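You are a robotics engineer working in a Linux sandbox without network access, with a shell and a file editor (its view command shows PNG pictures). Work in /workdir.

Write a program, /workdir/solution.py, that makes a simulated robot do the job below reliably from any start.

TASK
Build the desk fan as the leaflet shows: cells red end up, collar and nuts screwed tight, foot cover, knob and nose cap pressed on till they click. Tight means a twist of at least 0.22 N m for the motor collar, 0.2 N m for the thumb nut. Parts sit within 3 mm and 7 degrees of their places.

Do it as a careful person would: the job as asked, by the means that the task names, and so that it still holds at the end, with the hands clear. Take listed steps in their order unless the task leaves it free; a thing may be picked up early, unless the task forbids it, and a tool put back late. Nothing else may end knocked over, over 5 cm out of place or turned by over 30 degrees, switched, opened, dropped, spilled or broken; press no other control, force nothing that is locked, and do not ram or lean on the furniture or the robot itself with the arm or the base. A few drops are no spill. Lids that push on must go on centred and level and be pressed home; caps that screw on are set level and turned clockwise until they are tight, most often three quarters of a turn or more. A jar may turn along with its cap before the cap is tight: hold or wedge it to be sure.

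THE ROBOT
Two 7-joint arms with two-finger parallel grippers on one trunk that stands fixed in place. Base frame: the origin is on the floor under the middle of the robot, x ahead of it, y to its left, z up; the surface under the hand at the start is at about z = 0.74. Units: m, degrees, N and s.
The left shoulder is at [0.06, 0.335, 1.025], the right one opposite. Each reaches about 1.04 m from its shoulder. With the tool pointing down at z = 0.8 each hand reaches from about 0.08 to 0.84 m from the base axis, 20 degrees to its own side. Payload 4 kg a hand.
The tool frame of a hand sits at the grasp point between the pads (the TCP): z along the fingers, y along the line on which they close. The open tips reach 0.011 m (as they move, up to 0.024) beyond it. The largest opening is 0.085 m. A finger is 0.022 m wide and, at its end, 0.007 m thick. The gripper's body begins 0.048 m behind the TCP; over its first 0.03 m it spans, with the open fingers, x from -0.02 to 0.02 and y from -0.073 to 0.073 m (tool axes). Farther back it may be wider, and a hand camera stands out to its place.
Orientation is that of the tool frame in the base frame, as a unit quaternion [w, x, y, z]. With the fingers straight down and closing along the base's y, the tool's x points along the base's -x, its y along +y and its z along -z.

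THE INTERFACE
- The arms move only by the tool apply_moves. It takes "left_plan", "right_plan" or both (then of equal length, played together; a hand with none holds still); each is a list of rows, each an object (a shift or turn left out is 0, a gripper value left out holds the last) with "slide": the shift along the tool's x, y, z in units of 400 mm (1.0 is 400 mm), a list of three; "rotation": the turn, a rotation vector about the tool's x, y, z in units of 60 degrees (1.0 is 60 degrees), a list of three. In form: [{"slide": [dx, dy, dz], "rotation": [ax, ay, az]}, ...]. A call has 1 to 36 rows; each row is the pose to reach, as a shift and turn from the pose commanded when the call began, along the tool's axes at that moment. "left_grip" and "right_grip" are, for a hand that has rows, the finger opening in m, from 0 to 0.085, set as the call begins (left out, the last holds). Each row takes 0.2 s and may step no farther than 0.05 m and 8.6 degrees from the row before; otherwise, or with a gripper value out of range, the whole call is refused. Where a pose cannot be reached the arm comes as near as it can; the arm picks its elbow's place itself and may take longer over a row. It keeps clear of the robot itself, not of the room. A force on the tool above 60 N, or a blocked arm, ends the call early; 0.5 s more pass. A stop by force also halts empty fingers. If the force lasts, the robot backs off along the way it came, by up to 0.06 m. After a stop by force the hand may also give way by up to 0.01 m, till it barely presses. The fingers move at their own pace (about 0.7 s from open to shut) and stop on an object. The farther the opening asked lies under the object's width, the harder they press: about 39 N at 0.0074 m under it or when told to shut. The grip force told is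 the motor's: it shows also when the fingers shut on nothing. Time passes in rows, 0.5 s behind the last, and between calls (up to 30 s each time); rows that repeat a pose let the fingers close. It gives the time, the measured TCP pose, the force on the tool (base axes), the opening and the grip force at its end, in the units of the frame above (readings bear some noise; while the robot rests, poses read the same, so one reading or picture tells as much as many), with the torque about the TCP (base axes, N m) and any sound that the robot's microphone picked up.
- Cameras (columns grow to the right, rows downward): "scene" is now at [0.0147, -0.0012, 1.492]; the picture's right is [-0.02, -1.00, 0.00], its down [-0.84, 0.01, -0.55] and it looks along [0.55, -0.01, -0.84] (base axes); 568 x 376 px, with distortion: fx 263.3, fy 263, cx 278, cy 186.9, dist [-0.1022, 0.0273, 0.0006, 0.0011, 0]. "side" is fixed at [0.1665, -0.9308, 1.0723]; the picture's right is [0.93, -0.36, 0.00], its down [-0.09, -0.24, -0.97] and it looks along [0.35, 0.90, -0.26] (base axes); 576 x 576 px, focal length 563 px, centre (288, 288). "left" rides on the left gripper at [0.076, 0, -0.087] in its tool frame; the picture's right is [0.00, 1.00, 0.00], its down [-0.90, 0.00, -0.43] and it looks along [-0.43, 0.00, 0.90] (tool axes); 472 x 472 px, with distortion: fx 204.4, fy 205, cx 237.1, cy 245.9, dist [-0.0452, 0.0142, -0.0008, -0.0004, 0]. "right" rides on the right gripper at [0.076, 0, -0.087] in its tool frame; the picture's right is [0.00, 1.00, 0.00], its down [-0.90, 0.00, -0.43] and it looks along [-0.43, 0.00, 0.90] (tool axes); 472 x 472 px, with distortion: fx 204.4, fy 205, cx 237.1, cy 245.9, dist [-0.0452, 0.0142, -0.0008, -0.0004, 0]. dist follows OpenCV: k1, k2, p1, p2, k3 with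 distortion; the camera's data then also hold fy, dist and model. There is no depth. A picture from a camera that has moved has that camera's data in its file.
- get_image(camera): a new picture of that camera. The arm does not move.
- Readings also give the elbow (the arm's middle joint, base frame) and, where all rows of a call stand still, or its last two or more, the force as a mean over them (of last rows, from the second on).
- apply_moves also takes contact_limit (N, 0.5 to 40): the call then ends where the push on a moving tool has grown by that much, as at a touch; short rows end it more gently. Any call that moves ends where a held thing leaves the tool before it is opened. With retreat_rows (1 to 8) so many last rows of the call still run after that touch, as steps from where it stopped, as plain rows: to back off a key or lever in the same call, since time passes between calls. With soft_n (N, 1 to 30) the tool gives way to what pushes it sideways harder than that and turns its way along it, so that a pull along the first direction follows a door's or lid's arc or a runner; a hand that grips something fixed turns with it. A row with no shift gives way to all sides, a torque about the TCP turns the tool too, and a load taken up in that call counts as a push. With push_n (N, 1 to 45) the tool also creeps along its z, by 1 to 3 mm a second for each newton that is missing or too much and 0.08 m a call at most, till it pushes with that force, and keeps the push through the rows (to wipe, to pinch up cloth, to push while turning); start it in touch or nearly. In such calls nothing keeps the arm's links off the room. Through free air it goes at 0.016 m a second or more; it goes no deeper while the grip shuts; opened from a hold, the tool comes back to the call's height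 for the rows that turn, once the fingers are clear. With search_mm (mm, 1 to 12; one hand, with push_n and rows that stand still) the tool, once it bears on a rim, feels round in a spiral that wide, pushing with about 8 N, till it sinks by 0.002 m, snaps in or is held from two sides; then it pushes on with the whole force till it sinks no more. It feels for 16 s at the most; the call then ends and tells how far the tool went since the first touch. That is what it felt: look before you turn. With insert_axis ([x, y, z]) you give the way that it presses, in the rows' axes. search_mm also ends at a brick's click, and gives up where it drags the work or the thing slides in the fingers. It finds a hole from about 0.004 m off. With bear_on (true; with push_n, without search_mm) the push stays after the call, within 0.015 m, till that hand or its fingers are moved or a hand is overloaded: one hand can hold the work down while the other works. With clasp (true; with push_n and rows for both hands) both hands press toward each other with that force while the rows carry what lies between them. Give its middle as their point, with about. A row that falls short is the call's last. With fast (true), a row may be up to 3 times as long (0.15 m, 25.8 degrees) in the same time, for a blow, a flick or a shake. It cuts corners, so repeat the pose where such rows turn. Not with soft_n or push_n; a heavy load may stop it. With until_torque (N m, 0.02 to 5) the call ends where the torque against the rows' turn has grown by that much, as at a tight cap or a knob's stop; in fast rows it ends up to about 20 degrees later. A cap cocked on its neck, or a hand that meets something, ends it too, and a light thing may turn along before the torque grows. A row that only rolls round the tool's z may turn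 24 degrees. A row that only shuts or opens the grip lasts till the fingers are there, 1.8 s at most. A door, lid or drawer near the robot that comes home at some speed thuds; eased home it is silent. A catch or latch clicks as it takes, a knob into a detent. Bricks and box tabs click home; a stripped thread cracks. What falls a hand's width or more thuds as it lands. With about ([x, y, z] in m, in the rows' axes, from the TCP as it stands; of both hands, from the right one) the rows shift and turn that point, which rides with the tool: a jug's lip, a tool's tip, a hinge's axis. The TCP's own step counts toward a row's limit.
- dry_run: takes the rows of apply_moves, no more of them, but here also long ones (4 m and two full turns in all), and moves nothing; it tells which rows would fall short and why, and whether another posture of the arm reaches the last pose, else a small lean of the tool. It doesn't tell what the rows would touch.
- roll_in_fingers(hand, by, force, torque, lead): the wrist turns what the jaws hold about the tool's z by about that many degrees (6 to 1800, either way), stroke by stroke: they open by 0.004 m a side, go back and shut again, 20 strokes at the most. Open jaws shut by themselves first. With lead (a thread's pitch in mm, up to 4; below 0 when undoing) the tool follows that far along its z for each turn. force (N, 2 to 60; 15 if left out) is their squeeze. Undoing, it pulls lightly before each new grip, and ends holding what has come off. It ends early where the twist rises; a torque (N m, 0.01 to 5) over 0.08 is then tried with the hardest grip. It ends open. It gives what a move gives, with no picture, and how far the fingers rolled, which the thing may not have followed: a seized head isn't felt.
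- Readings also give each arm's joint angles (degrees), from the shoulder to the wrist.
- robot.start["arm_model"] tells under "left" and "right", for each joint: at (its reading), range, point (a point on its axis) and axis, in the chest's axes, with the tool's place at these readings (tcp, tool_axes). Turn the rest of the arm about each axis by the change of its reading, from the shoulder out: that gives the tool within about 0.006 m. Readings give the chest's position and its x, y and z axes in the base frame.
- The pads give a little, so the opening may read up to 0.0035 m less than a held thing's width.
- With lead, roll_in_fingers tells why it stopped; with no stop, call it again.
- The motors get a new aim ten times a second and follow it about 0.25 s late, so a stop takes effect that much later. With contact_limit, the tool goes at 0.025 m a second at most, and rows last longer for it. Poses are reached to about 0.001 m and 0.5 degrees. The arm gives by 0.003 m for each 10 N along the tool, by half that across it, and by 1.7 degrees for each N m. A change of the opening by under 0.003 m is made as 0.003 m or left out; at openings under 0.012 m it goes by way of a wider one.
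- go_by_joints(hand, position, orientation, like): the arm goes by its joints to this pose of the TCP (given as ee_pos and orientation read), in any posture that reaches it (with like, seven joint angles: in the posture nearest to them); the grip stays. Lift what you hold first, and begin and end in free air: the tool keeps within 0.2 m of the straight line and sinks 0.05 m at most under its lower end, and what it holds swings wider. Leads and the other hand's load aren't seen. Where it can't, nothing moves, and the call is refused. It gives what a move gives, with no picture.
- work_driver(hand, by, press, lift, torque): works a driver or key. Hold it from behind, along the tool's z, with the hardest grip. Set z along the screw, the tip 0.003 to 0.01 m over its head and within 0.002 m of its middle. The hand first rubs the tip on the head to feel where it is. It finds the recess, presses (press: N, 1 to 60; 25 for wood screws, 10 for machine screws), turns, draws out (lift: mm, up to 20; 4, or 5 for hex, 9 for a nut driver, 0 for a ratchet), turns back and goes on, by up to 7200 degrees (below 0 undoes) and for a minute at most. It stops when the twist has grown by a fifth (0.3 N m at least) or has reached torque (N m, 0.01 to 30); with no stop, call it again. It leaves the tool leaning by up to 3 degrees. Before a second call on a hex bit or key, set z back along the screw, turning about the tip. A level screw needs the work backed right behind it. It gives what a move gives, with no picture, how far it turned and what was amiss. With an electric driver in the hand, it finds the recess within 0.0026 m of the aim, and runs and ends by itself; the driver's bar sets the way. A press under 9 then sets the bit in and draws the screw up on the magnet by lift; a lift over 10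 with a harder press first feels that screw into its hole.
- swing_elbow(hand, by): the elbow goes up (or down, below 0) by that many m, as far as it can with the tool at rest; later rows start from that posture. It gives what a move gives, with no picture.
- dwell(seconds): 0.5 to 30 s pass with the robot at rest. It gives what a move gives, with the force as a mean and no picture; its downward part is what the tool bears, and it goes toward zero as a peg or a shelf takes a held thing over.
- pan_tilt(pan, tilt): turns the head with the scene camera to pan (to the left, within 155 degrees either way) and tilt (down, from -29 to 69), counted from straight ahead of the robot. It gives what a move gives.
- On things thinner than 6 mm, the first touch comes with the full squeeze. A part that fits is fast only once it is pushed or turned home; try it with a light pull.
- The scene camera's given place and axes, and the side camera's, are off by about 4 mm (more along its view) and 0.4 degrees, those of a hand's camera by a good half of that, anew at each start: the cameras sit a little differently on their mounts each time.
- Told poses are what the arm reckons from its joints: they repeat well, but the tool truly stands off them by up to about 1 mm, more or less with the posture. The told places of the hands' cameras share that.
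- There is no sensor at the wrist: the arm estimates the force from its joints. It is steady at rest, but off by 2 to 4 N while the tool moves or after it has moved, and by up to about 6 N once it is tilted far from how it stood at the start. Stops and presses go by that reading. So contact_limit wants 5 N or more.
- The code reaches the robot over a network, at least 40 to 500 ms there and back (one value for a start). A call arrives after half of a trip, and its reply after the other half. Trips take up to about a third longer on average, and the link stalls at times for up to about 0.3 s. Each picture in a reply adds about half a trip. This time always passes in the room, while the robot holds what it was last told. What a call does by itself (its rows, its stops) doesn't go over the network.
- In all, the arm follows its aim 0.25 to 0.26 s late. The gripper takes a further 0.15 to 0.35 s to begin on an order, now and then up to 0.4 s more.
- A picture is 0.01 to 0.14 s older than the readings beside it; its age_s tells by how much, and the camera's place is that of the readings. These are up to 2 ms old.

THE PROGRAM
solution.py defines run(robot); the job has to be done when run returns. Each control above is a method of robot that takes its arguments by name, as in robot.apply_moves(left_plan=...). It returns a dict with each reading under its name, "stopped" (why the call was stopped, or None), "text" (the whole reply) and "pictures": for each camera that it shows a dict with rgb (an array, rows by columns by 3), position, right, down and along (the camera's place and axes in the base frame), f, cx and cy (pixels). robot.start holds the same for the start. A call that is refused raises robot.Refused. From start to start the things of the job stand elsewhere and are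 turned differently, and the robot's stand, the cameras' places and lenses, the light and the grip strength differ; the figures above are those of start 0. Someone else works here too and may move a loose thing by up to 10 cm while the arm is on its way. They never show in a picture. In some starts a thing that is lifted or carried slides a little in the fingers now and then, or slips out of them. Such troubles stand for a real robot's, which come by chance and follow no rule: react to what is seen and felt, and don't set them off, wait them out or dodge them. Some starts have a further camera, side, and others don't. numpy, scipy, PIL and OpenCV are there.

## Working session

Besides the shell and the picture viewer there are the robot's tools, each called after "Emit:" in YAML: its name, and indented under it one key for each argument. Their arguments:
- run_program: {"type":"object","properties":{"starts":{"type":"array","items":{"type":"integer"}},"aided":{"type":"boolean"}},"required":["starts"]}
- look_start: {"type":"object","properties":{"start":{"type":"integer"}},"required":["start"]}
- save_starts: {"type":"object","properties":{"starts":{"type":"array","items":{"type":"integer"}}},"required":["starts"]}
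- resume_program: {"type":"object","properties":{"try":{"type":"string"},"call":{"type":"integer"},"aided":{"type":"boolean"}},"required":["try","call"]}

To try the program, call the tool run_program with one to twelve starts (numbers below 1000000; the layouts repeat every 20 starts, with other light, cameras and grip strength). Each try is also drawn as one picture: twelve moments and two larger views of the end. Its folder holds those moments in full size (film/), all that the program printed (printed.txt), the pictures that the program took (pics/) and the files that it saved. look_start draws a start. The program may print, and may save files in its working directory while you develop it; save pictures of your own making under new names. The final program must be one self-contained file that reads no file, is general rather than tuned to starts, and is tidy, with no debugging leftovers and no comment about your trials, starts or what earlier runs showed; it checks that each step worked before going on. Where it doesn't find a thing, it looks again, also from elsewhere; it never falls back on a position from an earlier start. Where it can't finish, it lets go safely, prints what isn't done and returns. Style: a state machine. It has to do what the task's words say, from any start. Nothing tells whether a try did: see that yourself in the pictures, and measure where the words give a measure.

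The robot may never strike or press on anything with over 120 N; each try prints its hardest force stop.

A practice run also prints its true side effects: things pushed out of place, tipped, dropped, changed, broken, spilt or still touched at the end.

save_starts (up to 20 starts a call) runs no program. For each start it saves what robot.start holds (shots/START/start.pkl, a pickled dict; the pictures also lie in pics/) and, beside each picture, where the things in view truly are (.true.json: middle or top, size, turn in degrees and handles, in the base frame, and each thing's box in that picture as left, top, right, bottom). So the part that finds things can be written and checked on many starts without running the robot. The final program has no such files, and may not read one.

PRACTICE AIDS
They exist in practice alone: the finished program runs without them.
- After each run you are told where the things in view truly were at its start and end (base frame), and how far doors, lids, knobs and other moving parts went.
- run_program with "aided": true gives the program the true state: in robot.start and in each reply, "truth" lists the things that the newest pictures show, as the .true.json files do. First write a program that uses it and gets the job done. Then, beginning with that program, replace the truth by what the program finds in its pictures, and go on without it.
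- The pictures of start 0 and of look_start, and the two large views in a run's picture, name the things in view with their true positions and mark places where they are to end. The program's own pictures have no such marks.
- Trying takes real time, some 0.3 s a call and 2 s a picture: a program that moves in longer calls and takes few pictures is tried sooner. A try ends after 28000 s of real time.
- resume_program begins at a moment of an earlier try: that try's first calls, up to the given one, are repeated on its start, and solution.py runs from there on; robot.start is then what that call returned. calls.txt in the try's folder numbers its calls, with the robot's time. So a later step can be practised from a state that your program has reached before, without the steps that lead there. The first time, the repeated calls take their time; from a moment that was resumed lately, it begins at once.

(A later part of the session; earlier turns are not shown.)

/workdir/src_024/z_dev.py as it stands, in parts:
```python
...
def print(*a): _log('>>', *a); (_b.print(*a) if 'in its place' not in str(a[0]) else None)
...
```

Emit:
run_program:
  starts: [22,31,37,38,24,26,28,29,32,33,35,36]
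  aided: true

```text
start 22: the program ran to its end; ended at 1681 s after 705 calls; force stops 0; side effects: none; picture: runs/027_start22/film.png
truly, at the start (base frame, m): desk fan motor middle [0.501, -0.26, 0.772], turned -98.0 degrees; blue cell middle [0.557, -0.4, 0.776], turned -90.0 degrees; blue cell middle [0.55, -0.468, 0.776], turned -98.0 degrees; speed switch middle [0.564, -0.335, 0.784], turned -96.0 degrees; white fan rotor middle [0.402, 0.105, 0.75], turned -101.0 degrees; fan drum middle [0.58, 0.087, 0.768], turned -87.0 degrees; front guard middle [0.403, 0.295, 0.747], turned -84.0 degrees; orange bush middle [0.428, -0.254, 0.748], turned -93.0 degrees; orange bush middle [0.425, -0.317, 0.748], turned -92.0 degrees; orange bush middle [0.418, -0.385, 0.748], turned -96.0 degrees; orange bush middle [0.408, -0.455, 0.748], turned -96.0 degrees; motor collar middle [0.57, -0.263, 0.751], turned -97.0 degrees; foot cover middle [0.563, 0.272, 0.76], turned -93.0 degrees; speed knob middle [0.487, -0.392, 0.751], turned -101.0 degrees; nose cap middle [0.495, -0.329, 0.75], turned -90.0 degrees; thumb nut middle [0.361, -0.248, 0.75], turned -90.0 degrees
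truly, at the end (base frame, m): desk fan motor middle [0.51, -0.091, 0.778], turned -82.0 degrees; blue cell middle [0.406, -0.053, 0.79], turned -16.0 degrees; blue cell middle [0.405, -0.126, 0.79], turned -6.0 degrees; speed switch middle [0.405, -0.09, 0.798], turned -90.0 degrees; white fan rotor middle [0.51, -0.091, 0.787], turned -116.0 degrees; fan drum middle [0.51, -0.091, 0.786], turned -90.0 degrees; front guard middle [0.51, -0.091, 0.821], turned -90.0 degrees; orange bush middle [0.451, -0.03, 0.821], turned -74.0 degrees; orange bush middle [0.451, -0.149, 0.821], turned -77.0 degrees; orange bush middle [0.57, -0.031, 0.821], turned -29.0 degrees; orange bush middle [0.569, -0.15, 0.821], turned -69.0 degrees; motor collar middle [0.51, -0.09, 0.767], turned -122.0 degrees; foot cover middle [0.405, -0.089, 0.793], turned 90.0 degrees; speed knob middle [0.405, -0.09, 0.835], turned -56.0 degrees; nose cap middle [0.51, -0.091, 0.805], turned -61.0 degrees; thumb nut middle [0.451, -0.03, 0.831], turned -101.0 degrees
The foot cover has slid in the fingers.
The fan is built.
real 3377s

start 31: the program ran to its end; ended at 2037 s after 891 calls; force stops 0; side effects: none; picture: runs/027_start31/film.png
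truly, at the start (base frame, m): desk fan motor middle [0.653, -0.165, 0.772], turned -100.0 degrees; blue cell middle [0.703, -0.307, 0.776], turned -92.0 degrees; blue cell middle [0.694, -0.375, 0.776], turned -101.0 degrees; speed switch middle [0.713, -0.242, 0.784], turned -99.0 degrees; white fan rotor middle [0.495, 0.209, 0.75], turned 2.0 degrees; fan drum middle [0.709, 0.208, 0.768], turned -85.0 degrees; front guard middle [0.596, 0.381, 0.747], turned -91.0 degrees; orange bush middle [0.581, -0.155, 0.748], turned -95.0 degrees; orange bush middle [0.574, -0.219, 0.748], turned -94.0 degrees; orange bush middle [0.564, -0.286, 0.748], turned -98.0 degrees; orange bush middle [0.552, -0.356, 0.748], turned -98.0 degrees; motor collar middle [0.721, -0.171, 0.751], turned -99.0 degrees; foot cover middle [0.875, 0.366, 0.76], turned -132.0 degrees; speed knob middle [0.633, -0.296, 0.751], turned -104.0 degrees; nose cap middle [0.644, -0.233, 0.75], turned -93.0 degrees; thumb nut middle [0.513, -0.147, 0.75], turned -92.0 degrees
truly, at the end (base frame, m): desk fan motor middle [0.66, 0.01, 0.778], turned -87.0 degrees; blue cell middle [0.555, -0.025, 0.79], turned -23.0 degrees; blue cell middle [0.555, 0.047, 0.79], turned -26.0 degrees; speed switch middle [0.555, 0.011, 0.798], turned -90.0 degrees; white fan rotor middle [0.66, 0.009, 0.787], turned -15.0 degrees; fan drum middle [0.661, 0.009, 0.786], turned -90.0 degrees; front guard middle [0.66, 0.01, 0.821], turned -91.0 degrees; orange bush middle [0.719, -0.05, 0.821], turned -86.0 degrees; orange bush middle [0.72, 0.068, 0.821], turned -90.0 degrees; orange bush middle [0.601, 0.069, 0.821], turned -70.0 degrees; orange bush middle [0.6, -0.049, 0.821], turned -84.0 degrees; motor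 collar middle [0.66, 0.01, 0.767], turned -142.0 degrees; foot cover middle [0.555, 0.011, 0.793], turned 90.0 degrees; speed knob middle [0.555, 0.011, 0.835], turned -77.0 degrees; nose cap middle [0.66, 0.01, 0.805], turned -84.0 degrees; thumb nut middle [0.719, -0.05, 0.831], turned -81.0 degrees
The foot cover has slid in the fingers.
The fan is built.
real 4594s

start 37: the program ran to its end; ended at 1594 s after 692 calls; force stops 0; side effects: none; picture: runs/027_start37/film.png
truly, at the start (base frame, m): desk fan motor middle [0.546, -0.277, 0.772], turned -101.0 degrees; blue cell middle [0.592, -0.42, 0.776], turned -94.0 degrees; blue cell middle [0.582, -0.488, 0.776], turned -102.0 degrees; speed switch middle [0.604, -0.356, 0.784], turned -100.0 degrees; white fan rotor middle [0.416, 0.164, 0.75], turned -91.0 degrees; fan drum middle [0.586, 0.174, 0.768], turned -87.0 degrees; front guard middle [0.426, 0.335, 0.747], turned -87.0 degrees; orange bush middle [0.474, -0.266, 0.748], turned -97.0 degrees; orange bush middle [0.466, -0.329, 0.748], turned -95.0 degrees; orange bush middle [0.455, -0.396, 0.748], turned -99.0 degrees; orange bush middle [0.441, -0.466, 0.748], turned -100.0 degrees; motor collar middle [0.614, -0.284, 0.751], turned -100.0 degrees; foot cover middle [0.75, 0.346, 0.76], turned -75.0 degrees; speed knob middle [0.523, -0.407, 0.751], turned -105.0 degrees; nose cap middle [0.535, -0.345, 0.75], turned -94.0 degrees; thumb nut middle [0.407, -0.256, 0.75], turned -94.0 degrees
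truly, at the end (base frame, m): desk fan motor middle [0.56, -0.04, 0.778], turned -89.0 degrees; blue cell middle [0.455, -0.076, 0.79], turned -3.0 degrees; blue cell middle [0.456, -0.004, 0.79], turned -11.0 degrees; speed switch middle [0.455, -0.04, 0.798], turned -90.0 degrees; white fan rotor middle [0.56, -0.04, 0.787], turned -91.0 degrees; fan drum middle [0.561, -0.041, 0.786], turned -91.0 degrees; front guard middle [0.561, -0.041, 0.821], turned -91.0 degrees; orange bush middle [0.621, 0.018, 0.821], turned -89.0 degrees; orange bush middle [0.502, 0.019, 0.821], turned -52.0 degrees; orange bush middle [0.501, -0.1, 0.821], turned -70.0 degrees; orange bush middle [0.62, -0.101, 0.821], turned -33.0 degrees; motor collar middle [0.56, -0.04, 0.767], turned -126.0 degrees; foot cover middle [0.455, -0.039, 0.793], turned 89.0 degrees; speed knob middle [0.455, -0.04, 0.835], turned -60.0 degrees; nose cap middle [0.56, -0.04, 0.805], turned -64.0 degrees; thumb nut middle [0.5, -0.099, 0.831], turned -125.0 degrees
The drum has slid in the fingers.
The fan is built.
real 3336s

start 38: the program ran to its end; ended at 1858 s after 789 calls; force stops 0; side effects: none; picture: runs/027_start38/film.png
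truly, at the start (base frame, m): desk fan motor middle [0.584, -0.396, 0.772], turned -96.0 degrees; blue cell middle [0.642, -0.535, 0.776], turned -89.0 degrees; blue cell middle [0.637, -0.603, 0.776], turned -97.0 degrees; speed switch middle [0.648, -0.47, 0.784], turned -95.0 degrees; white fan rotor middle [0.418, -0.015, 0.75], turned -81.0 degrees; fan drum middle [0.607, 0.009, 0.768], turned -94.0 degrees; front guard middle [0.392, 0.163, 0.747], turned -174.0 degrees; orange bush middle [0.511, -0.391, 0.748], turned -92.0 degrees; orange bush middle [0.509, -0.455, 0.748], turned -91.0 degrees; orange bush middle [0.503, -0.522, 0.748], turned -95.0 degrees; orange bush middle [0.495, -0.593, 0.748], turned -95.0 degrees; motor collar middle [0.653, -0.398, 0.751], turned -96.0 degrees; foot cover middle [0.617, 0.203, 0.76], turned -113.0 degrees; speed knob middle [0.572, -0.528, 0.751], turned -100.0 degrees; nose cap middle [0.579, -0.465, 0.75], turned -89.0 degrees; thumb nut middle [0.444, -0.386, 0.75], turned -89.0 degrees
truly, at the end (base frame, m): desk fan motor middle [0.56, -0.19, 0.778], turned -85.0 degrees; blue cell middle [0.455, -0.225, 0.79], turned -3.0 degrees; blue cell middle [0.455, -0.154, 0.79], turned 12.0 degrees; speed switch middle [0.455, -0.189, 0.798], turned -90.0 degrees; white fan rotor middle [0.56, -0.19, 0.787], turned -81.0 degrees; fan drum middle [0.56, -0.189, 0.786], turned -90.0 degrees; front guard middle [0.561, -0.19, 0.821], turned 90.0 degrees; orange bush middle [0.502, -0.13, 0.821], turned -63.0 degrees; orange bush middle [0.62, -0.131, 0.821], turned -61.0 degrees; orange bush middle [0.619, -0.25, 0.821], turned -45.0 degrees; orange bush middle [0.5, -0.249, 0.821], turned -45.0 degrees;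 motor collar middle [0.56, -0.19, 0.767], turned -133.0 degrees; foot cover middle [0.455, -0.189, 0.793], turned -90.0 degrees; speed knob middle [0.455, -0.189, 0.835], turned -70.0 degrees; nose cap middle [0.56, -0.19, 0.805], turned -60.0 degrees; thumb nut middle [0.501, -0.13, 0.831], turned -74.0 degrees
The foot cover has slid in the fingers.
The foot cover has slid in the fingers.
The foot cover has slid in the fingers.
The foot cover has slipped out of the fingers.
The fan is built.
real 3546s

start 24: the program ran to its end; ended at 1630 s after 689 calls; force stops 0; side effects: none; picture: runs/027_start24/film.png
truly, at the start (base frame, m): desk fan motor middle [0.586, -0.273, 0.772], turned -98.0 degrees; blue cell middle [0.639, -0.414, 0.776], turned -91.0 degrees; blue cell middle [0.632, -0.482, 0.776], turned -99.0 degrees; speed switch middle [0.647, -0.349, 0.784], turned -97.0 degrees; white fan rotor middle [0.396, 0.082, 0.75], turned 20.0 degrees; fan drum middle [0.659, 0.116, 0.768], turned 19.0 degrees; front guard middle [0.457, 0.277, 0.747], turned 88.0 degrees; orange bush middle [0.512, -0.266, 0.748], turned -94.0 degrees; orange bush middle [0.508, -0.33, 0.748], turned -92.0 degrees; orange bush middle [0.5, -0.397, 0.748], turned -97.0 degrees; orange bush middle [0.49, -0.467, 0.748], turned -97.0 degrees; motor collar middle [0.654, -0.277, 0.751], turned -97.0 degrees; foot cover middle [0.769, 0.304, 0.76], turned 110.0 degrees; speed knob middle [0.569, -0.405, 0.751], turned -102.0 degrees; nose cap middle [0.578, -0.342, 0.75], turned -91.0 degrees; thumb nut middle [0.445, -0.259, 0.75], turned -91.0 degrees
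truly, at the end (base frame, m): desk fan motor middle [0.61, -0.09, 0.778], turned -73.0 degrees; blue cell middle [0.505, -0.125, 0.79], turned -2.0 degrees; blue cell middle [0.505, -0.053, 0.79], turned -10.0 degrees; speed switch middle [0.505, -0.089, 0.798], turned -90.0 degrees; white fan rotor middle [0.61, -0.09, 0.787], turned 4.0 degrees; fan drum middle [0.61, -0.09, 0.786], turned -1.0 degrees; front guard middle [0.61, -0.09, 0.821], turned 89.0 degrees; orange bush middle [0.55, -0.149, 0.821], turned -94.0 degrees; orange bush middle [0.669, -0.15, 0.821], turned -85.0 degrees; orange bush middle [0.551, -0.03, 0.821], turned -51.0 degrees; orange bush middle [0.67, -0.031, 0.821], turned -50.0 degrees; motor collar middle [0.61, -0.09, 0.767], turned -125.0 degrees; foot cover middle [0.505, -0.089, 0.793], turned 90.0 degrees; speed knob middle [0.505, -0.089, 0.835], turned -56.0 degrees; nose cap middle [0.61, -0.09, 0.805], turned -62.0 degrees; thumb nut middle [0.67, -0.031, 0.831], turned -104.0 degrees
The fan is built.
real 3220s

start 26: the program ran to its end; ended at 1878 s after 773 calls; force stops 0; side effects: none; picture: runs/027_start26/film.png
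truly, at the start (base frame, m): desk fan motor middle [0.673, -0.26, 0.772], turned -89.0 degrees; blue cell middle [0.748, -0.391, 0.776], turned -82.0 degrees; blue cell middle [0.751, -0.459, 0.776], turned -90.0 degrees; speed switch middle [0.745, -0.325, 0.784], turned -88.0 degrees; white fan rotor middle [0.482, 0.105, 0.75], turned 125.0 degrees; fan drum middle [0.745, 0.107, 0.768], turned -105.0 degrees; front guard middle [0.522, 0.301, 0.747], turned -20.0 degrees; orange bush middle [0.6, -0.264, 0.748], turned -85.0 degrees; orange bush middle [0.605, -0.328, 0.748], turned -84.0 degrees; orange bush middle [0.608, -0.395, 0.748], turned -88.0 degrees; orange bush middle [0.609, -0.466, 0.748], turned -88.0 degrees; motor collar middle [0.741, -0.253, 0.751], turned -89.0 degrees; foot cover middle [0.765, 0.275, 0.76], turned 89.0 degrees; speed knob middle [0.677, -0.392, 0.751], turned -93.0 degrees; nose cap middle [0.676, -0.329, 0.75], turned -82.0 degrees; thumb nut middle [0.532, -0.268, 0.75], turned -82.0 degrees
truly, at the end (base frame, m): desk fan motor middle [0.66, -0.09, 0.778], turned -86.0 degrees; blue cell middle [0.554, -0.126, 0.79], turned -6.0 degrees; blue cell middle [0.555, -0.053, 0.79], turned -1.0 degrees; speed switch middle [0.555, -0.089, 0.798], turned -91.0 degrees; white fan rotor middle [0.66, -0.09, 0.787], turned 125.0 degrees; fan drum middle [0.66, -0.09, 0.786], turned -90.0 degrees; front guard middle [0.66, -0.09, 0.821], turned -1.0 degrees; orange bush middle [0.719, -0.15, 0.821], turned -105.0 degrees; orange bush middle [0.6, -0.149, 0.821], turned -68.0 degrees; orange bush middle [0.72, -0.032, 0.821], turned -59.0 degrees; orange bush middle [0.601, -0.03, 0.821], turned -33.0 degrees; motor collar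 middle [0.66, -0.09, 0.767], turned -142.0 degrees; foot cover middle [0.555, -0.089, 0.793], turned 90.0 degrees; speed knob middle [0.555, -0.089, 0.835], turned -63.0 degrees; nose cap middle [0.66, -0.09, 0.805], turned -68.0 degrees; thumb nut middle [0.72, -0.031, 0.831], turned -106.0 degrees
The speed switch has slid in the fingers.
The foot cover has slid in the fingers.
The fan is built.
real 3786s

start 28: the program ran to its end; ended at 1744 s after 685 calls; force stops 0; side effects: none; picture: runs/027_start28/film.png
truly, at the start (base frame, m): desk fan motor middle [0.612, -0.373, 0.772], turned -101.0 degrees; blue cell middle [0.659, -0.516, 0.776], turned -93.0 degrees; blue cell middle [0.649, -0.583, 0.776], turned -102.0 degrees; speed switch middle [0.67, -0.451, 0.784], turned -100.0 degrees; white fan rotor middle [0.484, 0.046, 0.75], turned 107.0 degrees; fan drum middle [0.662, 0.102, 0.768], turned -100.0 degrees; front guard middle [0.456, 0.26, 0.747], turned 16.0 degrees; orange bush middle [0.539, -0.363, 0.748], turned -96.0 degrees; orange bush middle [0.532, -0.426, 0.748], turned -95.0 degrees; orange bush middle [0.521, -0.493, 0.748], turned -99.0 degrees; orange bush middle [0.508, -0.562, 0.748], turned -99.0 degrees; motor collar middle [0.68, -0.38, 0.751], turned -100.0 degrees; foot cover middle [0.718, 0.262, 0.76], turned -10.0 degrees; speed knob middle [0.59, -0.504, 0.751], turned -104.0 degrees; nose cap middle [0.601, -0.441, 0.75], turned -94.0 degrees; thumb nut middle [0.472, -0.353, 0.75], turned -93.0 degrees
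truly, at the end (base frame, m): desk fan motor middle [0.61, -0.14, 0.778], turned -87.0 degrees; blue cell middle [0.505, -0.176, 0.79], turned -3.0 degrees; blue cell middle [0.505, -0.104, 0.79], turned 2.0 degrees; speed switch middle [0.505, -0.139, 0.798], turned -90.0 degrees; white fan rotor middle [0.61, -0.141, 0.787], turned 87.0 degrees; fan drum middle [0.61, -0.14, 0.786], turned -90.0 degrees; front guard middle [0.609, -0.141, 0.821], turned 0.0 degrees; orange bush middle [0.55, -0.2, 0.821], turned -82.0 degrees; orange bush middle [0.551, -0.081, 0.821], turned -50.0 degrees; orange bush middle [0.669, -0.2, 0.821], turned -66.0 degrees; orange bush middle [0.67, -0.082, 0.821], turned -31.0 degrees; motor collar middle [0.61, -0.14, 0.767], turned -36.0 degrees; foot cover middle [0.505, -0.139, 0.793], turned -90.0 degrees; speed knob middle [0.505, -0.139, 0.835], turned -59.0 degrees; nose cap middle [0.61, -0.14, 0.805], turned -81.0 degrees; thumb nut middle [0.669, -0.2, 0.831], turned -103.0 degrees
The fan is built.
real 3376s

start 29: the program ran to its end; ended at 1637 s after 693 calls; force stops 0; side effects: none; picture: runs/027_start29/film.png
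truly, at the start (base frame, m): desk fan motor middle [0.533, -0.403, 0.772], turned -81.0 degrees; blue cell middle [0.626, -0.521, 0.776], turned -73.0 degrees; blue cell middle [0.64, -0.588, 0.776], turned -82.0 degrees; speed switch middle [0.615, -0.457, 0.784], turned -80.0 degrees; white fan rotor middle [0.439, 0.014, 0.75], turned 11.0 degrees; fan drum middle [0.623, 0.013, 0.768], turned -86.0 degrees; front guard middle [0.514, 0.203, 0.747], turned 95.0 degrees; orange bush middle [0.461, -0.418, 0.748], turned -76.0 degrees; orange bush middle [0.476, -0.48, 0.748], turned -75.0 degrees; orange bush middle [0.489, -0.546, 0.748], turned -79.0 degrees; orange bush middle [0.5, -0.616, 0.748], turned -79.0 degrees; motor collar middle [0.6, -0.386, 0.751], turned -80.0 degrees; foot cover middle [0.714, 0.178, 0.76], turned -48.0 degrees; speed knob middle [0.557, -0.533, 0.751], turned -84.0 degrees; nose cap middle [0.547, -0.471, 0.75], turned -74.0 degrees; thumb nut middle [0.395, -0.432, 0.75], turned -73.0 degrees
truly, at the end (base frame, m): desk fan motor middle [0.56, -0.191, 0.778], turned -51.0 degrees; blue cell middle [0.455, -0.154, 0.79], turned 16.0 degrees; blue cell middle [0.455, -0.226, 0.79], turned 22.0 degrees; speed switch middle [0.455, -0.19, 0.798], turned -91.0 degrees; white fan rotor middle [0.56, -0.191, 0.787], turned 16.0 degrees; fan drum middle [0.561, -0.19, 0.786], turned -90.0 degrees; front guard middle [0.561, -0.19, 0.821], turned 0.0 degrees; orange bush middle [0.5, -0.249, 0.821], turned -46.0 degrees; orange bush middle [0.502, -0.13, 0.821], turned -30.0 degrees; orange bush middle [0.619, -0.25, 0.821], turned -47.0 degrees; orange bush middle [0.62, -0.131, 0.821], turned -46.0 degrees; motor collar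 middle [0.56, -0.191, 0.767], turned -36.0 degrees; foot cover middle [0.455, -0.19, 0.793], turned -91.0 degrees; speed knob middle [0.455, -0.19, 0.835], turned -55.0 degrees; nose cap middle [0.56, -0.191, 0.805], turned -44.0 degrees; thumb nut middle [0.501, -0.131, 0.831], turned -60.0 degrees
The foot cover has slid in the fingers.
The fan is built.
real 3267s

start 32: the program ran to its end; ended at 1689 s after 700 calls; force stops 0; side effects: none; picture: runs/027_start32/film.png
truly, at the start (base frame, m): desk fan motor middle [0.491, -0.313, 0.772], turned -83.0 degrees; blue cell middle [0.58, -0.435, 0.776], turned -75.0 degrees; blue cell middle [0.591, -0.502, 0.776], turned -84.0 degrees; speed switch middle [0.57, -0.37, 0.784], turned -82.0 degrees; white fan rotor middle [0.353, 0.052, 0.75], turned -92.0 degrees; fan drum middle [0.516, 0.068, 0.768], turned -91.0 degrees; front guard middle [0.452, 0.246, 0.747], turned -9.0 degrees; orange bush middle [0.418, -0.326, 0.748], turned -78.0 degrees; orange bush middle [0.431, -0.388, 0.748], turned -77.0 degrees; orange bush middle [0.442, -0.455, 0.748], turned -81.0 degrees; orange bush middle [0.451, -0.525, 0.748], turned -81.0 degrees; motor collar middle [0.558, -0.299, 0.751], turned -82.0 degrees; foot cover middle [0.672, 0.16, 0.76], turned -154.0 degrees; speed knob middle [0.51, -0.444, 0.751], turned -86.0 degrees; nose cap middle [0.502, -0.381, 0.75], turned -76.0 degrees; thumb nut middle [0.352, -0.337, 0.75], turned -75.0 degrees
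truly, at the end (base frame, m): desk fan motor middle [0.51, -0.14, 0.778], turned -50.0 degrees; blue cell middle [0.405, -0.103, 0.79], turned 14.0 degrees; blue cell middle [0.405, -0.175, 0.79], turned 3.0 degrees; speed switch middle [0.405, -0.139, 0.798], turned -90.0 degrees; white fan rotor middle [0.51, -0.14, 0.787], turned -93.0 degrees; fan drum middle [0.51, -0.14, 0.786], turned -90.0 degrees; front guard middle [0.51, -0.14, 0.821], turned -90.0 degrees; orange bush middle [0.45, -0.199, 0.821], turned -64.0 degrees; orange bush middle [0.569, -0.2, 0.821], turned -52.0 degrees; orange bush middle [0.451, -0.08, 0.821], turned -31.0 degrees; orange bush middle [0.569, -0.081, 0.821], turned -30.0 degrees; motor collar middle [0.51, -0.14, 0.767], turned -134.0 degrees; foot cover middle [0.405, -0.139, 0.793], turned 89.0 degrees; speed knob middle [0.405, -0.139, 0.835], turned -43.0 degrees; nose cap middle [0.51, -0.14, 0.805], turned -46.0 degrees; thumb nut middle [0.57, -0.081, 0.831], turned -42.0 degrees
The fan is built.
real 3353s

start 33: the program ran to its end; ended at 1731 s after 721 calls; force stops 0; side effects: none; picture: runs/027_start33/film.png
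truly, at the start (base frame, m): desk fan motor middle [0.599, -0.352, 0.772], turned -89.0 degrees; blue cell middle [0.675, -0.483, 0.776], turned -81.0 degrees; blue cell middle [0.679, -0.551, 0.776], turned -90.0 degrees; speed switch middle [0.672, -0.417, 0.784], turned -88.0 degrees; white fan rotor middle [0.475, 0.001, 0.75], turned 81.0 degrees; fan drum middle [0.66, 0.007, 0.768], turned -100.0 degrees; front guard middle [0.464, 0.197, 0.747], turned -83.0 degrees; orange bush middle [0.526, -0.357, 0.748], turned -84.0 degrees; orange bush middle [0.532, -0.421, 0.748], turned -83.0 degrees; orange bush middle [0.535, -0.488, 0.748], turned -87.0 degrees; orange bush middle [0.537, -0.559, 0.748], turned -87.0 degrees; motor collar middle [0.667, -0.345, 0.751], turned -88.0 degrees; foot cover middle [0.744, 0.182, 0.76], turned 0.0 degrees; speed knob middle [0.605, -0.485, 0.751], turned -93.0 degrees; nose cap middle [0.603, -0.421, 0.75], turned -82.0 degrees; thumb nut middle [0.459, -0.361, 0.75], turned -81.0 degrees
truly, at the end (base frame, m): desk fan motor middle [0.61, -0.19, 0.778], turned -74.0 degrees; blue cell middle [0.505, -0.153, 0.79], turned 10.0 degrees; blue cell middle [0.504, -0.225, 0.79], turned 0.0 degrees; speed switch middle [0.505, -0.19, 0.798], turned -90.0 degrees; white fan rotor middle [0.61, -0.191, 0.787], turned 74.0 degrees; fan drum middle [0.61, -0.191, 0.786], turned -90.0 degrees; front guard middle [0.61, -0.19, 0.821], turned -90.0 degrees; orange bush middle [0.55, -0.249, 0.821], turned -71.0 degrees; orange bush middle [0.67, -0.131, 0.821], turned -46.0 degrees; orange bush middle [0.551, -0.131, 0.821], turned -31.0 degrees; orange bush middle [0.668, -0.25, 0.821], turned -47.0 degrees; motor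 collar middle [0.61, -0.19, 0.767], turned -39.0 degrees; foot cover middle [0.505, -0.189, 0.793], turned -91.0 degrees; speed knob middle [0.505, -0.19, 0.835], turned -62.0 degrees; nose cap middle [0.61, -0.19, 0.805], turned -52.0 degrees; thumb nut middle [0.669, -0.25, 0.831], turned -99.0 degrees
The foot cover has slid in the fingers.
The fan is built.
real 3358s

start 35: the program ran to its end; ended at 2216 s after 936 calls; force stops 0; side effects: none; picture: runs/027_start35/film.png
truly, at the start (base frame, m): desk fan motor middle [0.713, -0.236, 0.772], turned -80.0 degrees; blue cell middle [0.808, -0.354, 0.776], turned -73.0 degrees; blue cell middle [0.822, -0.42, 0.776], turned -81.0 degrees; speed switch middle [0.795, -0.289, 0.784], turned -79.0 degrees; white fan rotor middle [0.583, 0.147, 0.75], turned -92.0 degrees; fan drum middle [0.775, 0.174, 0.768], turned -88.0 degrees; front guard middle [0.564, 0.317, 0.747], turned -97.0 degrees; orange bush middle [0.641, -0.253, 0.748], turned -76.0 degrees; orange bush middle [0.657, -0.314, 0.748], turned -74.0 degrees; orange bush middle [0.67, -0.381, 0.748], turned -78.0 degrees; orange bush middle [0.683, -0.45, 0.748], turned -78.0 degrees; motor collar middle [0.779, -0.219, 0.751], turned -79.0 degrees; foot cover middle [0.751, 0.347, 0.76], turned 61.0 degrees; speed knob middle [0.738, -0.367, 0.751], turned -84.0 degrees; nose cap middle [0.727, -0.304, 0.75], turned -73.0 degrees; thumb nut middle [0.575, -0.267, 0.75], turned -73.0 degrees
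truly, at the end (base frame, m): desk fan motor middle [0.71, -0.04, 0.778], turned -83.0 degrees; blue cell middle [0.605, -0.003, 0.79], turned -1.0 degrees; blue cell middle [0.605, -0.076, 0.79], turned -156.0 degrees; speed switch middle [0.605, -0.039, 0.798], turned -90.0 degrees; white fan rotor middle [0.71, -0.041, 0.787], turned -108.0 degrees; fan drum middle [0.71, -0.04, 0.786], turned -90.0 degrees; front guard middle [0.71, -0.04, 0.821], turned -91.0 degrees; orange bush middle [0.65, -0.099, 0.821], turned -74.0 degrees; orange bush middle [0.769, -0.101, 0.821], turned -46.0 degrees; orange bush middle [0.77, 0.018, 0.821], turned -64.0 degrees; orange bush middle [0.651, 0.019, 0.821], turned -29.0 degrees; motor collar middle [0.71, -0.04, 0.767], turned -132.0 degrees; foot cover middle [0.605, -0.039, 0.793], turned -90.0 degrees; speed knob middle [0.605, -0.039, 0.835], turned -54.0 degrees; nose cap middle [0.71, -0.04, 0.805], turned -42.0 degrees; thumb nut middle [0.65, -0.099, 0.831], turned -107.0 degrees
The drum has slid in the fingers.
The fan is built.
real 4589s

start 36: the program ran to its end; ended at 1698 s after 750 calls; force stops 0; side effects: none; picture: runs/027_start36/film.png
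truly, at the start (base frame, m): desk fan motor middle [0.642, -0.377, 0.772], turned -98.0 degrees; blue cell middle [0.696, -0.518, 0.776], turned -90.0 degrees; blue cell middle [0.689, -0.586, 0.776], turned -99.0 degrees; speed switch middle [0.704, -0.453, 0.784], turned -97.0 degrees; white fan rotor middle [0.519, 0.006, 0.75], turned -85.0 degrees; fan drum middle [0.688, 0.009, 0.768], turned -91.0 degrees; front guard middle [0.559, 0.195, 0.747], turned -12.0 degrees; orange bush middle [0.568, -0.371, 0.748], turned -93.0 degrees; orange bush middle [0.565, -0.434, 0.748], turned -92.0 degrees; orange bush middle [0.557, -0.502, 0.748], turned -96.0 degrees; orange bush middle [0.547, -0.572, 0.748], turned -96.0 degrees; motor collar middle [0.71, -0.381, 0.751], turned -97.0 degrees; foot cover middle [0.742, 0.163, 0.76], turned -162.0 degrees; speed knob middle [0.626, -0.509, 0.751], turned -102.0 degrees; nose cap middle [0.634, -0.446, 0.75], turned -91.0 degrees; thumb nut middle [0.501, -0.364, 0.75], turned -90.0 degrees
truly, at the end (base frame, m): desk fan motor middle [0.66, -0.19, 0.778], turned -86.0 degrees; blue cell middle [0.555, -0.153, 0.79], turned -1.0 degrees; blue cell middle [0.554, -0.225, 0.79], turned -9.0 degrees; speed switch middle [0.555, -0.189, 0.798], turned -90.0 degrees; white fan rotor middle [0.66, -0.19, 0.787], turned -107.0 degrees; fan drum middle [0.66, -0.19, 0.786], turned -90.0 degrees; front guard middle [0.66, -0.19, 0.821], turned 0.0 degrees; orange bush middle [0.6, -0.249, 0.821], turned -87.0 degrees; orange bush middle [0.72, -0.131, 0.821], turned -61.0 degrees; orange bush middle [0.601, -0.13, 0.821], turned -66.0 degrees; orange bush middle [0.719, -0.25, 0.821], turned -57.0 degrees; motor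 collar middle [0.66, -0.19, 0.767], turned -134.0 degrees; foot cover middle [0.555, -0.189, 0.793], turned 89.0 degrees; speed knob middle [0.555, -0.189, 0.835], turned -68.0 degrees; nose cap middle [0.66, -0.19, 0.805], turned -55.0 degrees; thumb nut middle [0.72, -0.131, 0.831], turned -124.0 degrees
The fan is built.
real 3281s
```

```bash
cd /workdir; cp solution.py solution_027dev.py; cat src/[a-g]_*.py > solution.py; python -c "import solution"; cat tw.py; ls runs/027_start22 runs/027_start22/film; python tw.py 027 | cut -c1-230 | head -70
```

```text
import sys,re,glob
for f in sorted(glob.glob(f'runs/{sys.argv[1]}*/log.txt')):
    print('==',f.split('/')[1]); cur=None; stop=False
    for l in open(f):
        if l.startswith('SCREW'): cur=[l.split('#')[0][6:]+'#'+l.split('#')[1].split()[0]+' '+l[l.index('gap'):].strip()+':']
        elif cur is not None and 'until_torque' in l and 'grew' in l: stop=True
        elif cur is not None and l.startswith('   untwist'): cur.append(('*' if stop else '')+'%d'%round(100*float(l.split()[1]))); stop=False
        elif cur is not None and (l.startswith('   check') or l.startswith('>> B') or l.startswith('DROP')):
            m=re.search(r'off \[(.*?)\]',l); print(' ',*cur,'|',l.split()[1],m and m.group(1).split()[2],(re.findall(r'z \[.*\]',l) or [''])[0]); cur=None
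runs/027_start22:
calls.txt
film
film.png
log.txt
pics
printed.txt
solution.py
states.pkl

runs/027_start22/film:
00_0s.png
01_40s.png
02_93s.png
03_174s.png
04_268s.png
05_377s.png
06_591s.png
07_810s.png
08_1008s.png
09_1185s.png
10_1470s.png
11_1681s.png
== 027_start22
  motor collar #77 gap 5.1: -4 -33 -4 -19 *81 | choose -0.6 z [0.76, 0.775]
  thumb nut #438 gap 5.4: -12 -12 -27 -36 -27 -8 -27 -27 *20 *36 | choose -0.4 z [0.825, 0.838]
  thumb nut #506 gap 5.2: -31 -21 -21 -31 -21 -21 -12 -31 *30 | choose -0. z [0.825, 0.838]
  thumb nut #570 gap 5.2: -16 -20 -26 -11 -16 -11 -16 -11 *17 *26 *22 *34 | choose -0.2 z [0.825, 0.838]
  thumb nut #649 gap 5.4: -13 -23 -23 -32 -32 -23 -23 -38 *14 *64 | choose -1.1 z [0.825, 0.838]
== 027_start24
  motor collar #76 gap 5.5: -10 -25 -25 -20 *69 | choose -0.7 z [0.76, 0.775]
  thumb nut #443 gap 5.4: 0 0 -5 -15 -10 -15 -34 -15 *33 | choose 0.8 z [0.744, 0.757]
  thumb nut #506 gap 5.4: -14 -23 -33 -33 -14 -33 -23 -33 *30 | choose 1.1 z [0.825, 0.838]
  thumb nut #570 gap 4.9: -16 -16 -6 -16 -25 -31 -30 -16 *18 *38 | choose -0.1 z [0.825, 0.838]
  thumb nut #639 gap 4.8: -23 -38 -29 -23 -23 -38 -29 -23 *34 | choose -0.1 z [0.825, 0.838]
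== 027_start26
  motor collar #75 gap 6.1: -16 -25 -30 -16 *62 | choose 0.7 z [0.76, 0.775]
  thumb nut #465 gap 5.8: -6 -25 -11 -20 -6 -30 -11 -6 *34 | choose 1.2 z [0.744, 0.757]
  thumb nut #531 gap 5.5: -2 -23 -24 -8 -23 -14 -30 -30 -8 -38 -23 -14 *-19 -16 -22 -23 -8 -23 *0 *33 | choose 0.8 z [0.825, 0.838]
  thumb nut #649 gap 6.4: -41 -21 -21 -21 -26 -36 -26 -36 *18 *62 | choose 1.3 z [0.825, 0.838]
  thumb nut #718 gap 5.3: -42 -27 -27 -27 -27 *-3 -17 -17 -32 *38 | choose 0.6 z [0.825, 0.838]
== 027_start28
  motor collar #75 gap 5.4: -20 -20 -16 -30 *51 | choose -0.9 z [0.76, 0.775]
  thumb nut #430 gap 5.1: -17 -8 -8 -27 -22 -8 -17 -22 *39 | choose -0.1 z [0.744, 0.757]
  thumb nut #493 gap 4.9: -10 -10 -29 -29 -20 -10 -5 -29 *0 *34 | choose -0.8 z [0.744, 0.757]
  thumb nut #561 gap 5.1: -20 -16 -16 -16 -20 -26 -26 -26 *21 *0 *34 | choose 0.2 z [0.825, 0.838]
  thumb nut #635 gap 5.6: 0 -9 5 0 -18 -9 -18 -9 *39 | choose -0. z [0.825, 0.838]
== 027_start29
  motor collar #75 gap 6.1: -14 -5 -9 -14 *33 | choose 0. z [0.76, 0.775]
  thumb nut #448 gap 5.0: -15 -15 -15 0 -5 -15 0 -5 *36 | choose 0.5 z [0.825, 0.838]
  thumb nut #511 gap 5.4: -14 -4 -14 -19 -4 -19 -14 -23 *29 | choose 0.4 z [0.825, 0.838]
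  thumb nut #574 gap 5.9: 0 -9 -6 -11 4 -11 -1 -11 *-12 *28 | choose 1. z [0.825, 0.838]
  thumb nut #643 gap 5.5: -13 -19 -10 -19 -28 -28 -19 -28 *33 | choose -0.4 z [0.825, 0.838]
== 027_start31
  motor collar #77 gap 6.3: -26 -12 -26 -26 *13 *94 | choose -0.3 z [0.76, 0.775]
  thumb nut #499 gap 5.2: -13 -18 -8 -18 -18 -13 -18 -18 *22 *56 | choose 0.4 z [0.744, 0.757]
  thumb nut #567 gap 7.9: -13 -38 -33 -39 -34 -32 -38 -13 -33 *-2 -4 -18 -19 3 -5 -17 0 -4 -2 -14 -17 *-17 -10 -24 -26 0 *21 *23 *41 | choose 0.5 z [0.744, 0.757]
  thumb nut #732 gap 5.5: -16 -8 -17 -7 -17 -23 -1 -1 -23 1 -16 -16 -8 -7 *0 -2 *29 | choose 0.5 z [0.825, 0.838]
  thumb nut #836 gap 5.3: -27 -32 -17 *-18 -27 -8 -27 -41 -17 *39 | choose 0. z [0.825, 0.838]
== 027_start32
  motor collar #75 gap 5.9: -11 0 -21 -9 *34 | choose 0.8 z [0.76, 0.775]
  thumb nut #436 gap 5.2: -10 -12 -7 -2 -2 -7 0 -38 *0 *39 | choose -0.1 z [0.744, 0.757]
  thumb nut #507 gap 4.5: -14 -14 -24 -24 -14 -33 *-8 -24 -14 *34 | choose -0.1 z [0.825, 0.838]
  thumb nut #576 gap 5.6: 4 -9 *-29 -17 -21 -17 -36 -17 *-8 -11 *29 | choose 0.7 z [0.825, 0.838]
  thumb nut #650 gap 6.0: -35 -16 -11 -26 -16 -26 -16 -20 *36 | choose 0.7 z [0.825, 0.838]
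== 027_start33
  motor collar #75 gap 5.7: -38 -20 -23 -20 *96 | choose -0.5 z [0.76, 0.775]
  thumb nut #466 gap 6.2: -25 -29 -44 -44 -29 -29 *-10 9 9 *38 | choose 1.7 z [0.744, 0.757]
  thumb nut #534 gap 5.6: -34 -34 *0 -9 0 -5 -10 -5 0 *39 | choose 1. z [0.744, 0.757]
  thumb nut #602 gap 5.1: -33 -37 -42 -37 -27 -37 -42 -42 *53 | choose 0.1 z [0.825, 0.838]
  thumb nut #666 gap 5.6: -25 -25 -16 -16 -16 *0 -30 18 9 *39 | choose 1.7 z [0.825, 0.838]
== 027_start35
  motor collar #78 gap 5.5: -6 -13 -20 0 -27 -20 -14 -20 0 *60 | choose -0.4 z [0.76, 0.775]
  thumb nut #504 gap 5.1: 3 -16 -16 -16 -16 -6 -16 -6 *30 | choose 0.4 z [0.744, 0.757]
  thumb nut #583 gap 4.8: -15 -12 -18 -12 -7 -12 -19 -18 -19 -19 -6 -12 -11 1 -12 -19 -12 -11 -14 -4 -18 -11 -4 -24 -8 -18 -11 -18 -10 *21 *35 | choose -0.4 z [0.744, 0.757]
  thumb nut #757 gap 5.0: -26 -16 -18 -12 -11 -11 2 -17 -27 -23 -4 -10 -16 -17 -18 -17 -16 -18 -11 18 *-16 *31 | choose 0.4 z [0.744, 0.757]
  thumb nut #886 gap 5.1: 0 -38 -4 -15 -5 0 -15 -19 *34 | choose -0. z [0.825, 0.838]
== 027_start36
  motor collar #75 gap 5.6: -5 -14 -20 -29 *36 | choose -0.4 z [0.76, 0.775]
  thumb nut #494 gap 5.4: -17 -22 -31 -22 -31 -56 -22 -46 *28 | choose 1.2 z [0.744, 0.757]
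  thumb nut #560 gap 5.2: -35 -16 -16 -16 -26 -31 -35 -31 *57 | choose 0.2 z [0.825, 0.838]
  thumb nut #626 gap 5.0: -10 -10 -10 -20 -25 -20 -19 -10 *18 *43 | choose 0.4 z [0.825, 0.838]
  thumb nut #695 gap 5.2: -19 -19 -43 -34 -43 -25 -40 -43 *24 *43 | choose 0.3 z [0.825, 0.838]
== 027_start37
  motor collar #77 gap 6.2: -34 -53 -24 -39 *75 | choose -0. z [0.76, 0.775]
  thumb nut #441 gap 5.9: -29 -20 -29 -29 -39 -39 -29 -34 *34 | choose 0.9 z [0.744, 0.757]
  thumb nut #504 gap 5.4: -24 -34 -9 -13 -4 -13 -9 -4 *8 *30 | choose 1.4 z [0.744, 0.757]
  thumb nut #573 gap 5.8: -34 -17 -12 -3 -22 -3 -18 7 *49 | choose 0.8 z [0.744, 0.757]
  thumb nut #637 gap 5.3: -19 -14 -4 -19 -19 -9 -28 -9 *17 *73 | choose -0.1 z [0.825, 0.838]
== 027_start38
  motor collar #75 gap 5.3: -2 -26 -11 -36 *34 | choose -0.6 z [0.76, 0.775]
  thumb nut #540 gap 4.8: -35 -29 -25 -20 -20 -44 -29 -10 *54 | choose -0.2 z [0.825, 0.838]
  thumb nut #606 gap 4.5: -20 -26 -20 -16 -26 -20 -25 -26 *36 | choose -1.2 z [0.825, 0.838]
```

View /workdir/runs/027_start38/film.png

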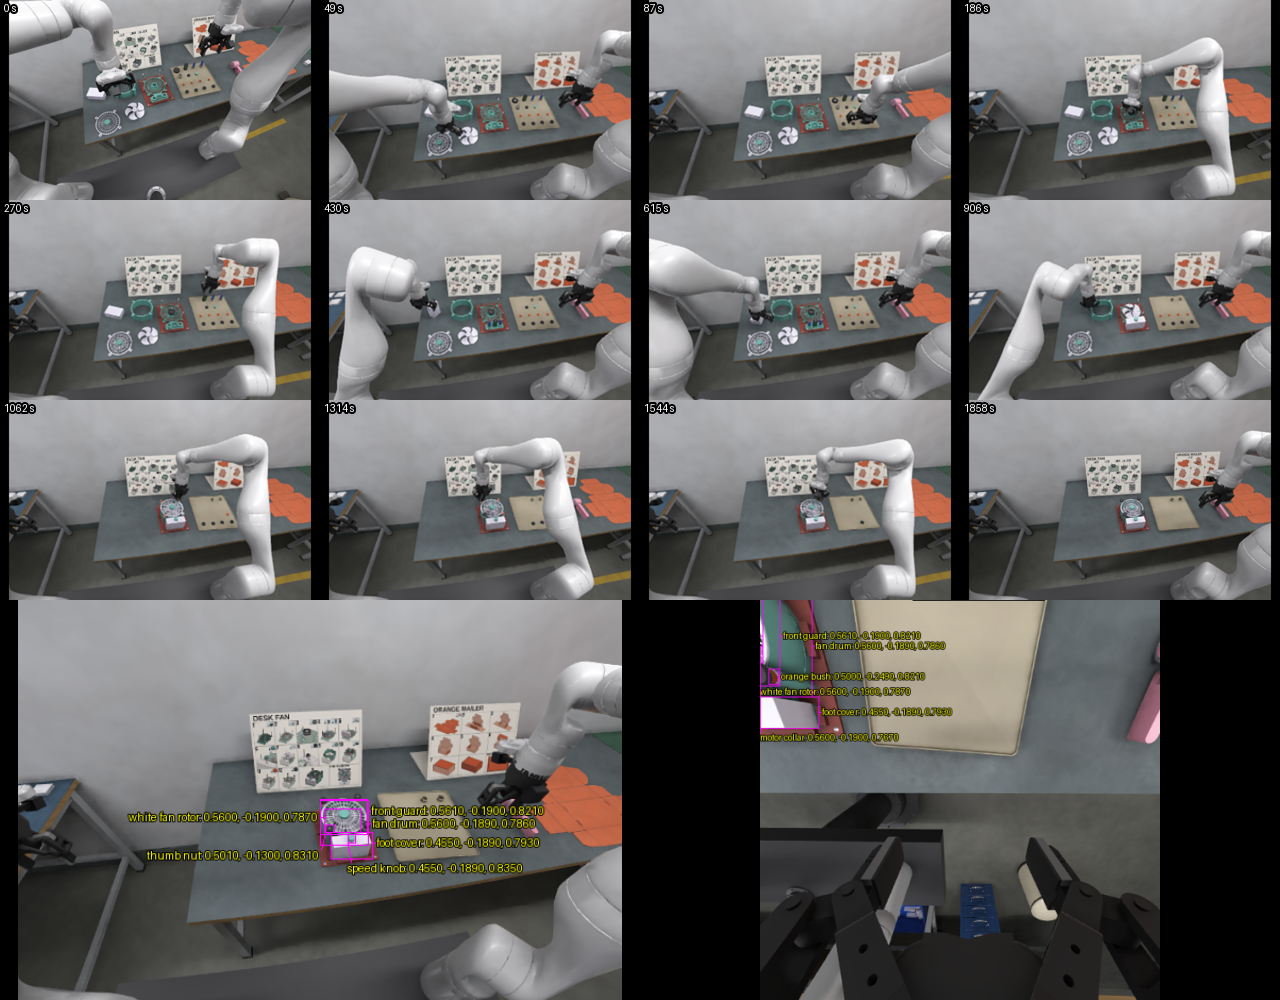

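```bash
cd /workdir; for r in 022 023 027; do python tw.py $r; done > /tmp/tw.txt; python - <<'E'
import re,numpy as np
free=[];last=[];nostop=0
for l in open('/tmp/tw.txt'):
    if ':' not in l or '|' not in l: continue
    s=l.split(':')[1].split('|')[0].split()
    if not s: continue
    if not s[-1].startswith('*'): nostop+=1; print(l.strip()[:200])
    last.append(int(s[-1].lstrip('*'))); free+=[int(x) for x in s[:-1] if not x.startswith('*')]
print(len(last),nostop,sorted(last)[:12],max(last),len(free),sorted(free)[-12:])
E
grep -h -E "joints|unfold|Blocked|BACK_OFF|SEARCH|RAKE|PRESS_WITH|search_mm" runs/027_*/log.txt | grep -v "unfold.*None" | cut -c1-150 | awk '{print $1,$2}' | sed 's/#[0-9]*//; s/\[.*//' | sort | uniq -c; grep -c unfold runs/027_*/log.txt | tr '\n' ' '
```

```text
motor collar #75 gap 5.7: 11 31 | choose 2.9 z [0.763, 0.778]
thumb nut #207 gap 5.7: 2 19 28 | look -0. z [0.744, 0.757]
thumb nut #789 gap 5.5: -9 -9 *-8 -9 -9 -9 -10 -9 -34 39 | choose -0.4 z [0.825, 0.838]
127 3 [27, 27, 28, 28, 28, 28, 28, 28, 29, 29, 29, 29] 132 1026 [14, 16, 17, 18, 18, 19, 19, 21, 21, 23, 24, 25]
     29  2
      3 BACK_OFF foot
      2 PRESS_WITH_TIPS foot
      3 PRESS_WITH_TIPS nose
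      5 PRESS_WITH_TIPS speed
    182 joints 
runs/027_start22/log.txt:4 runs/027_start24/log.txt:2 runs/027_start26/log.txt:2 runs/027_start28/log.txt:2 runs/027_start29/log.txt:2 runs/027_start31/log.txt:3 runs/027_start32/log.txt:2 runs/027_start33/log.txt:2 runs/027_start35/log.txt:2 runs/027_start36/log.txt:2 runs/027_start37/log.txt:2 runs/027_start38/log.txt:3 
```

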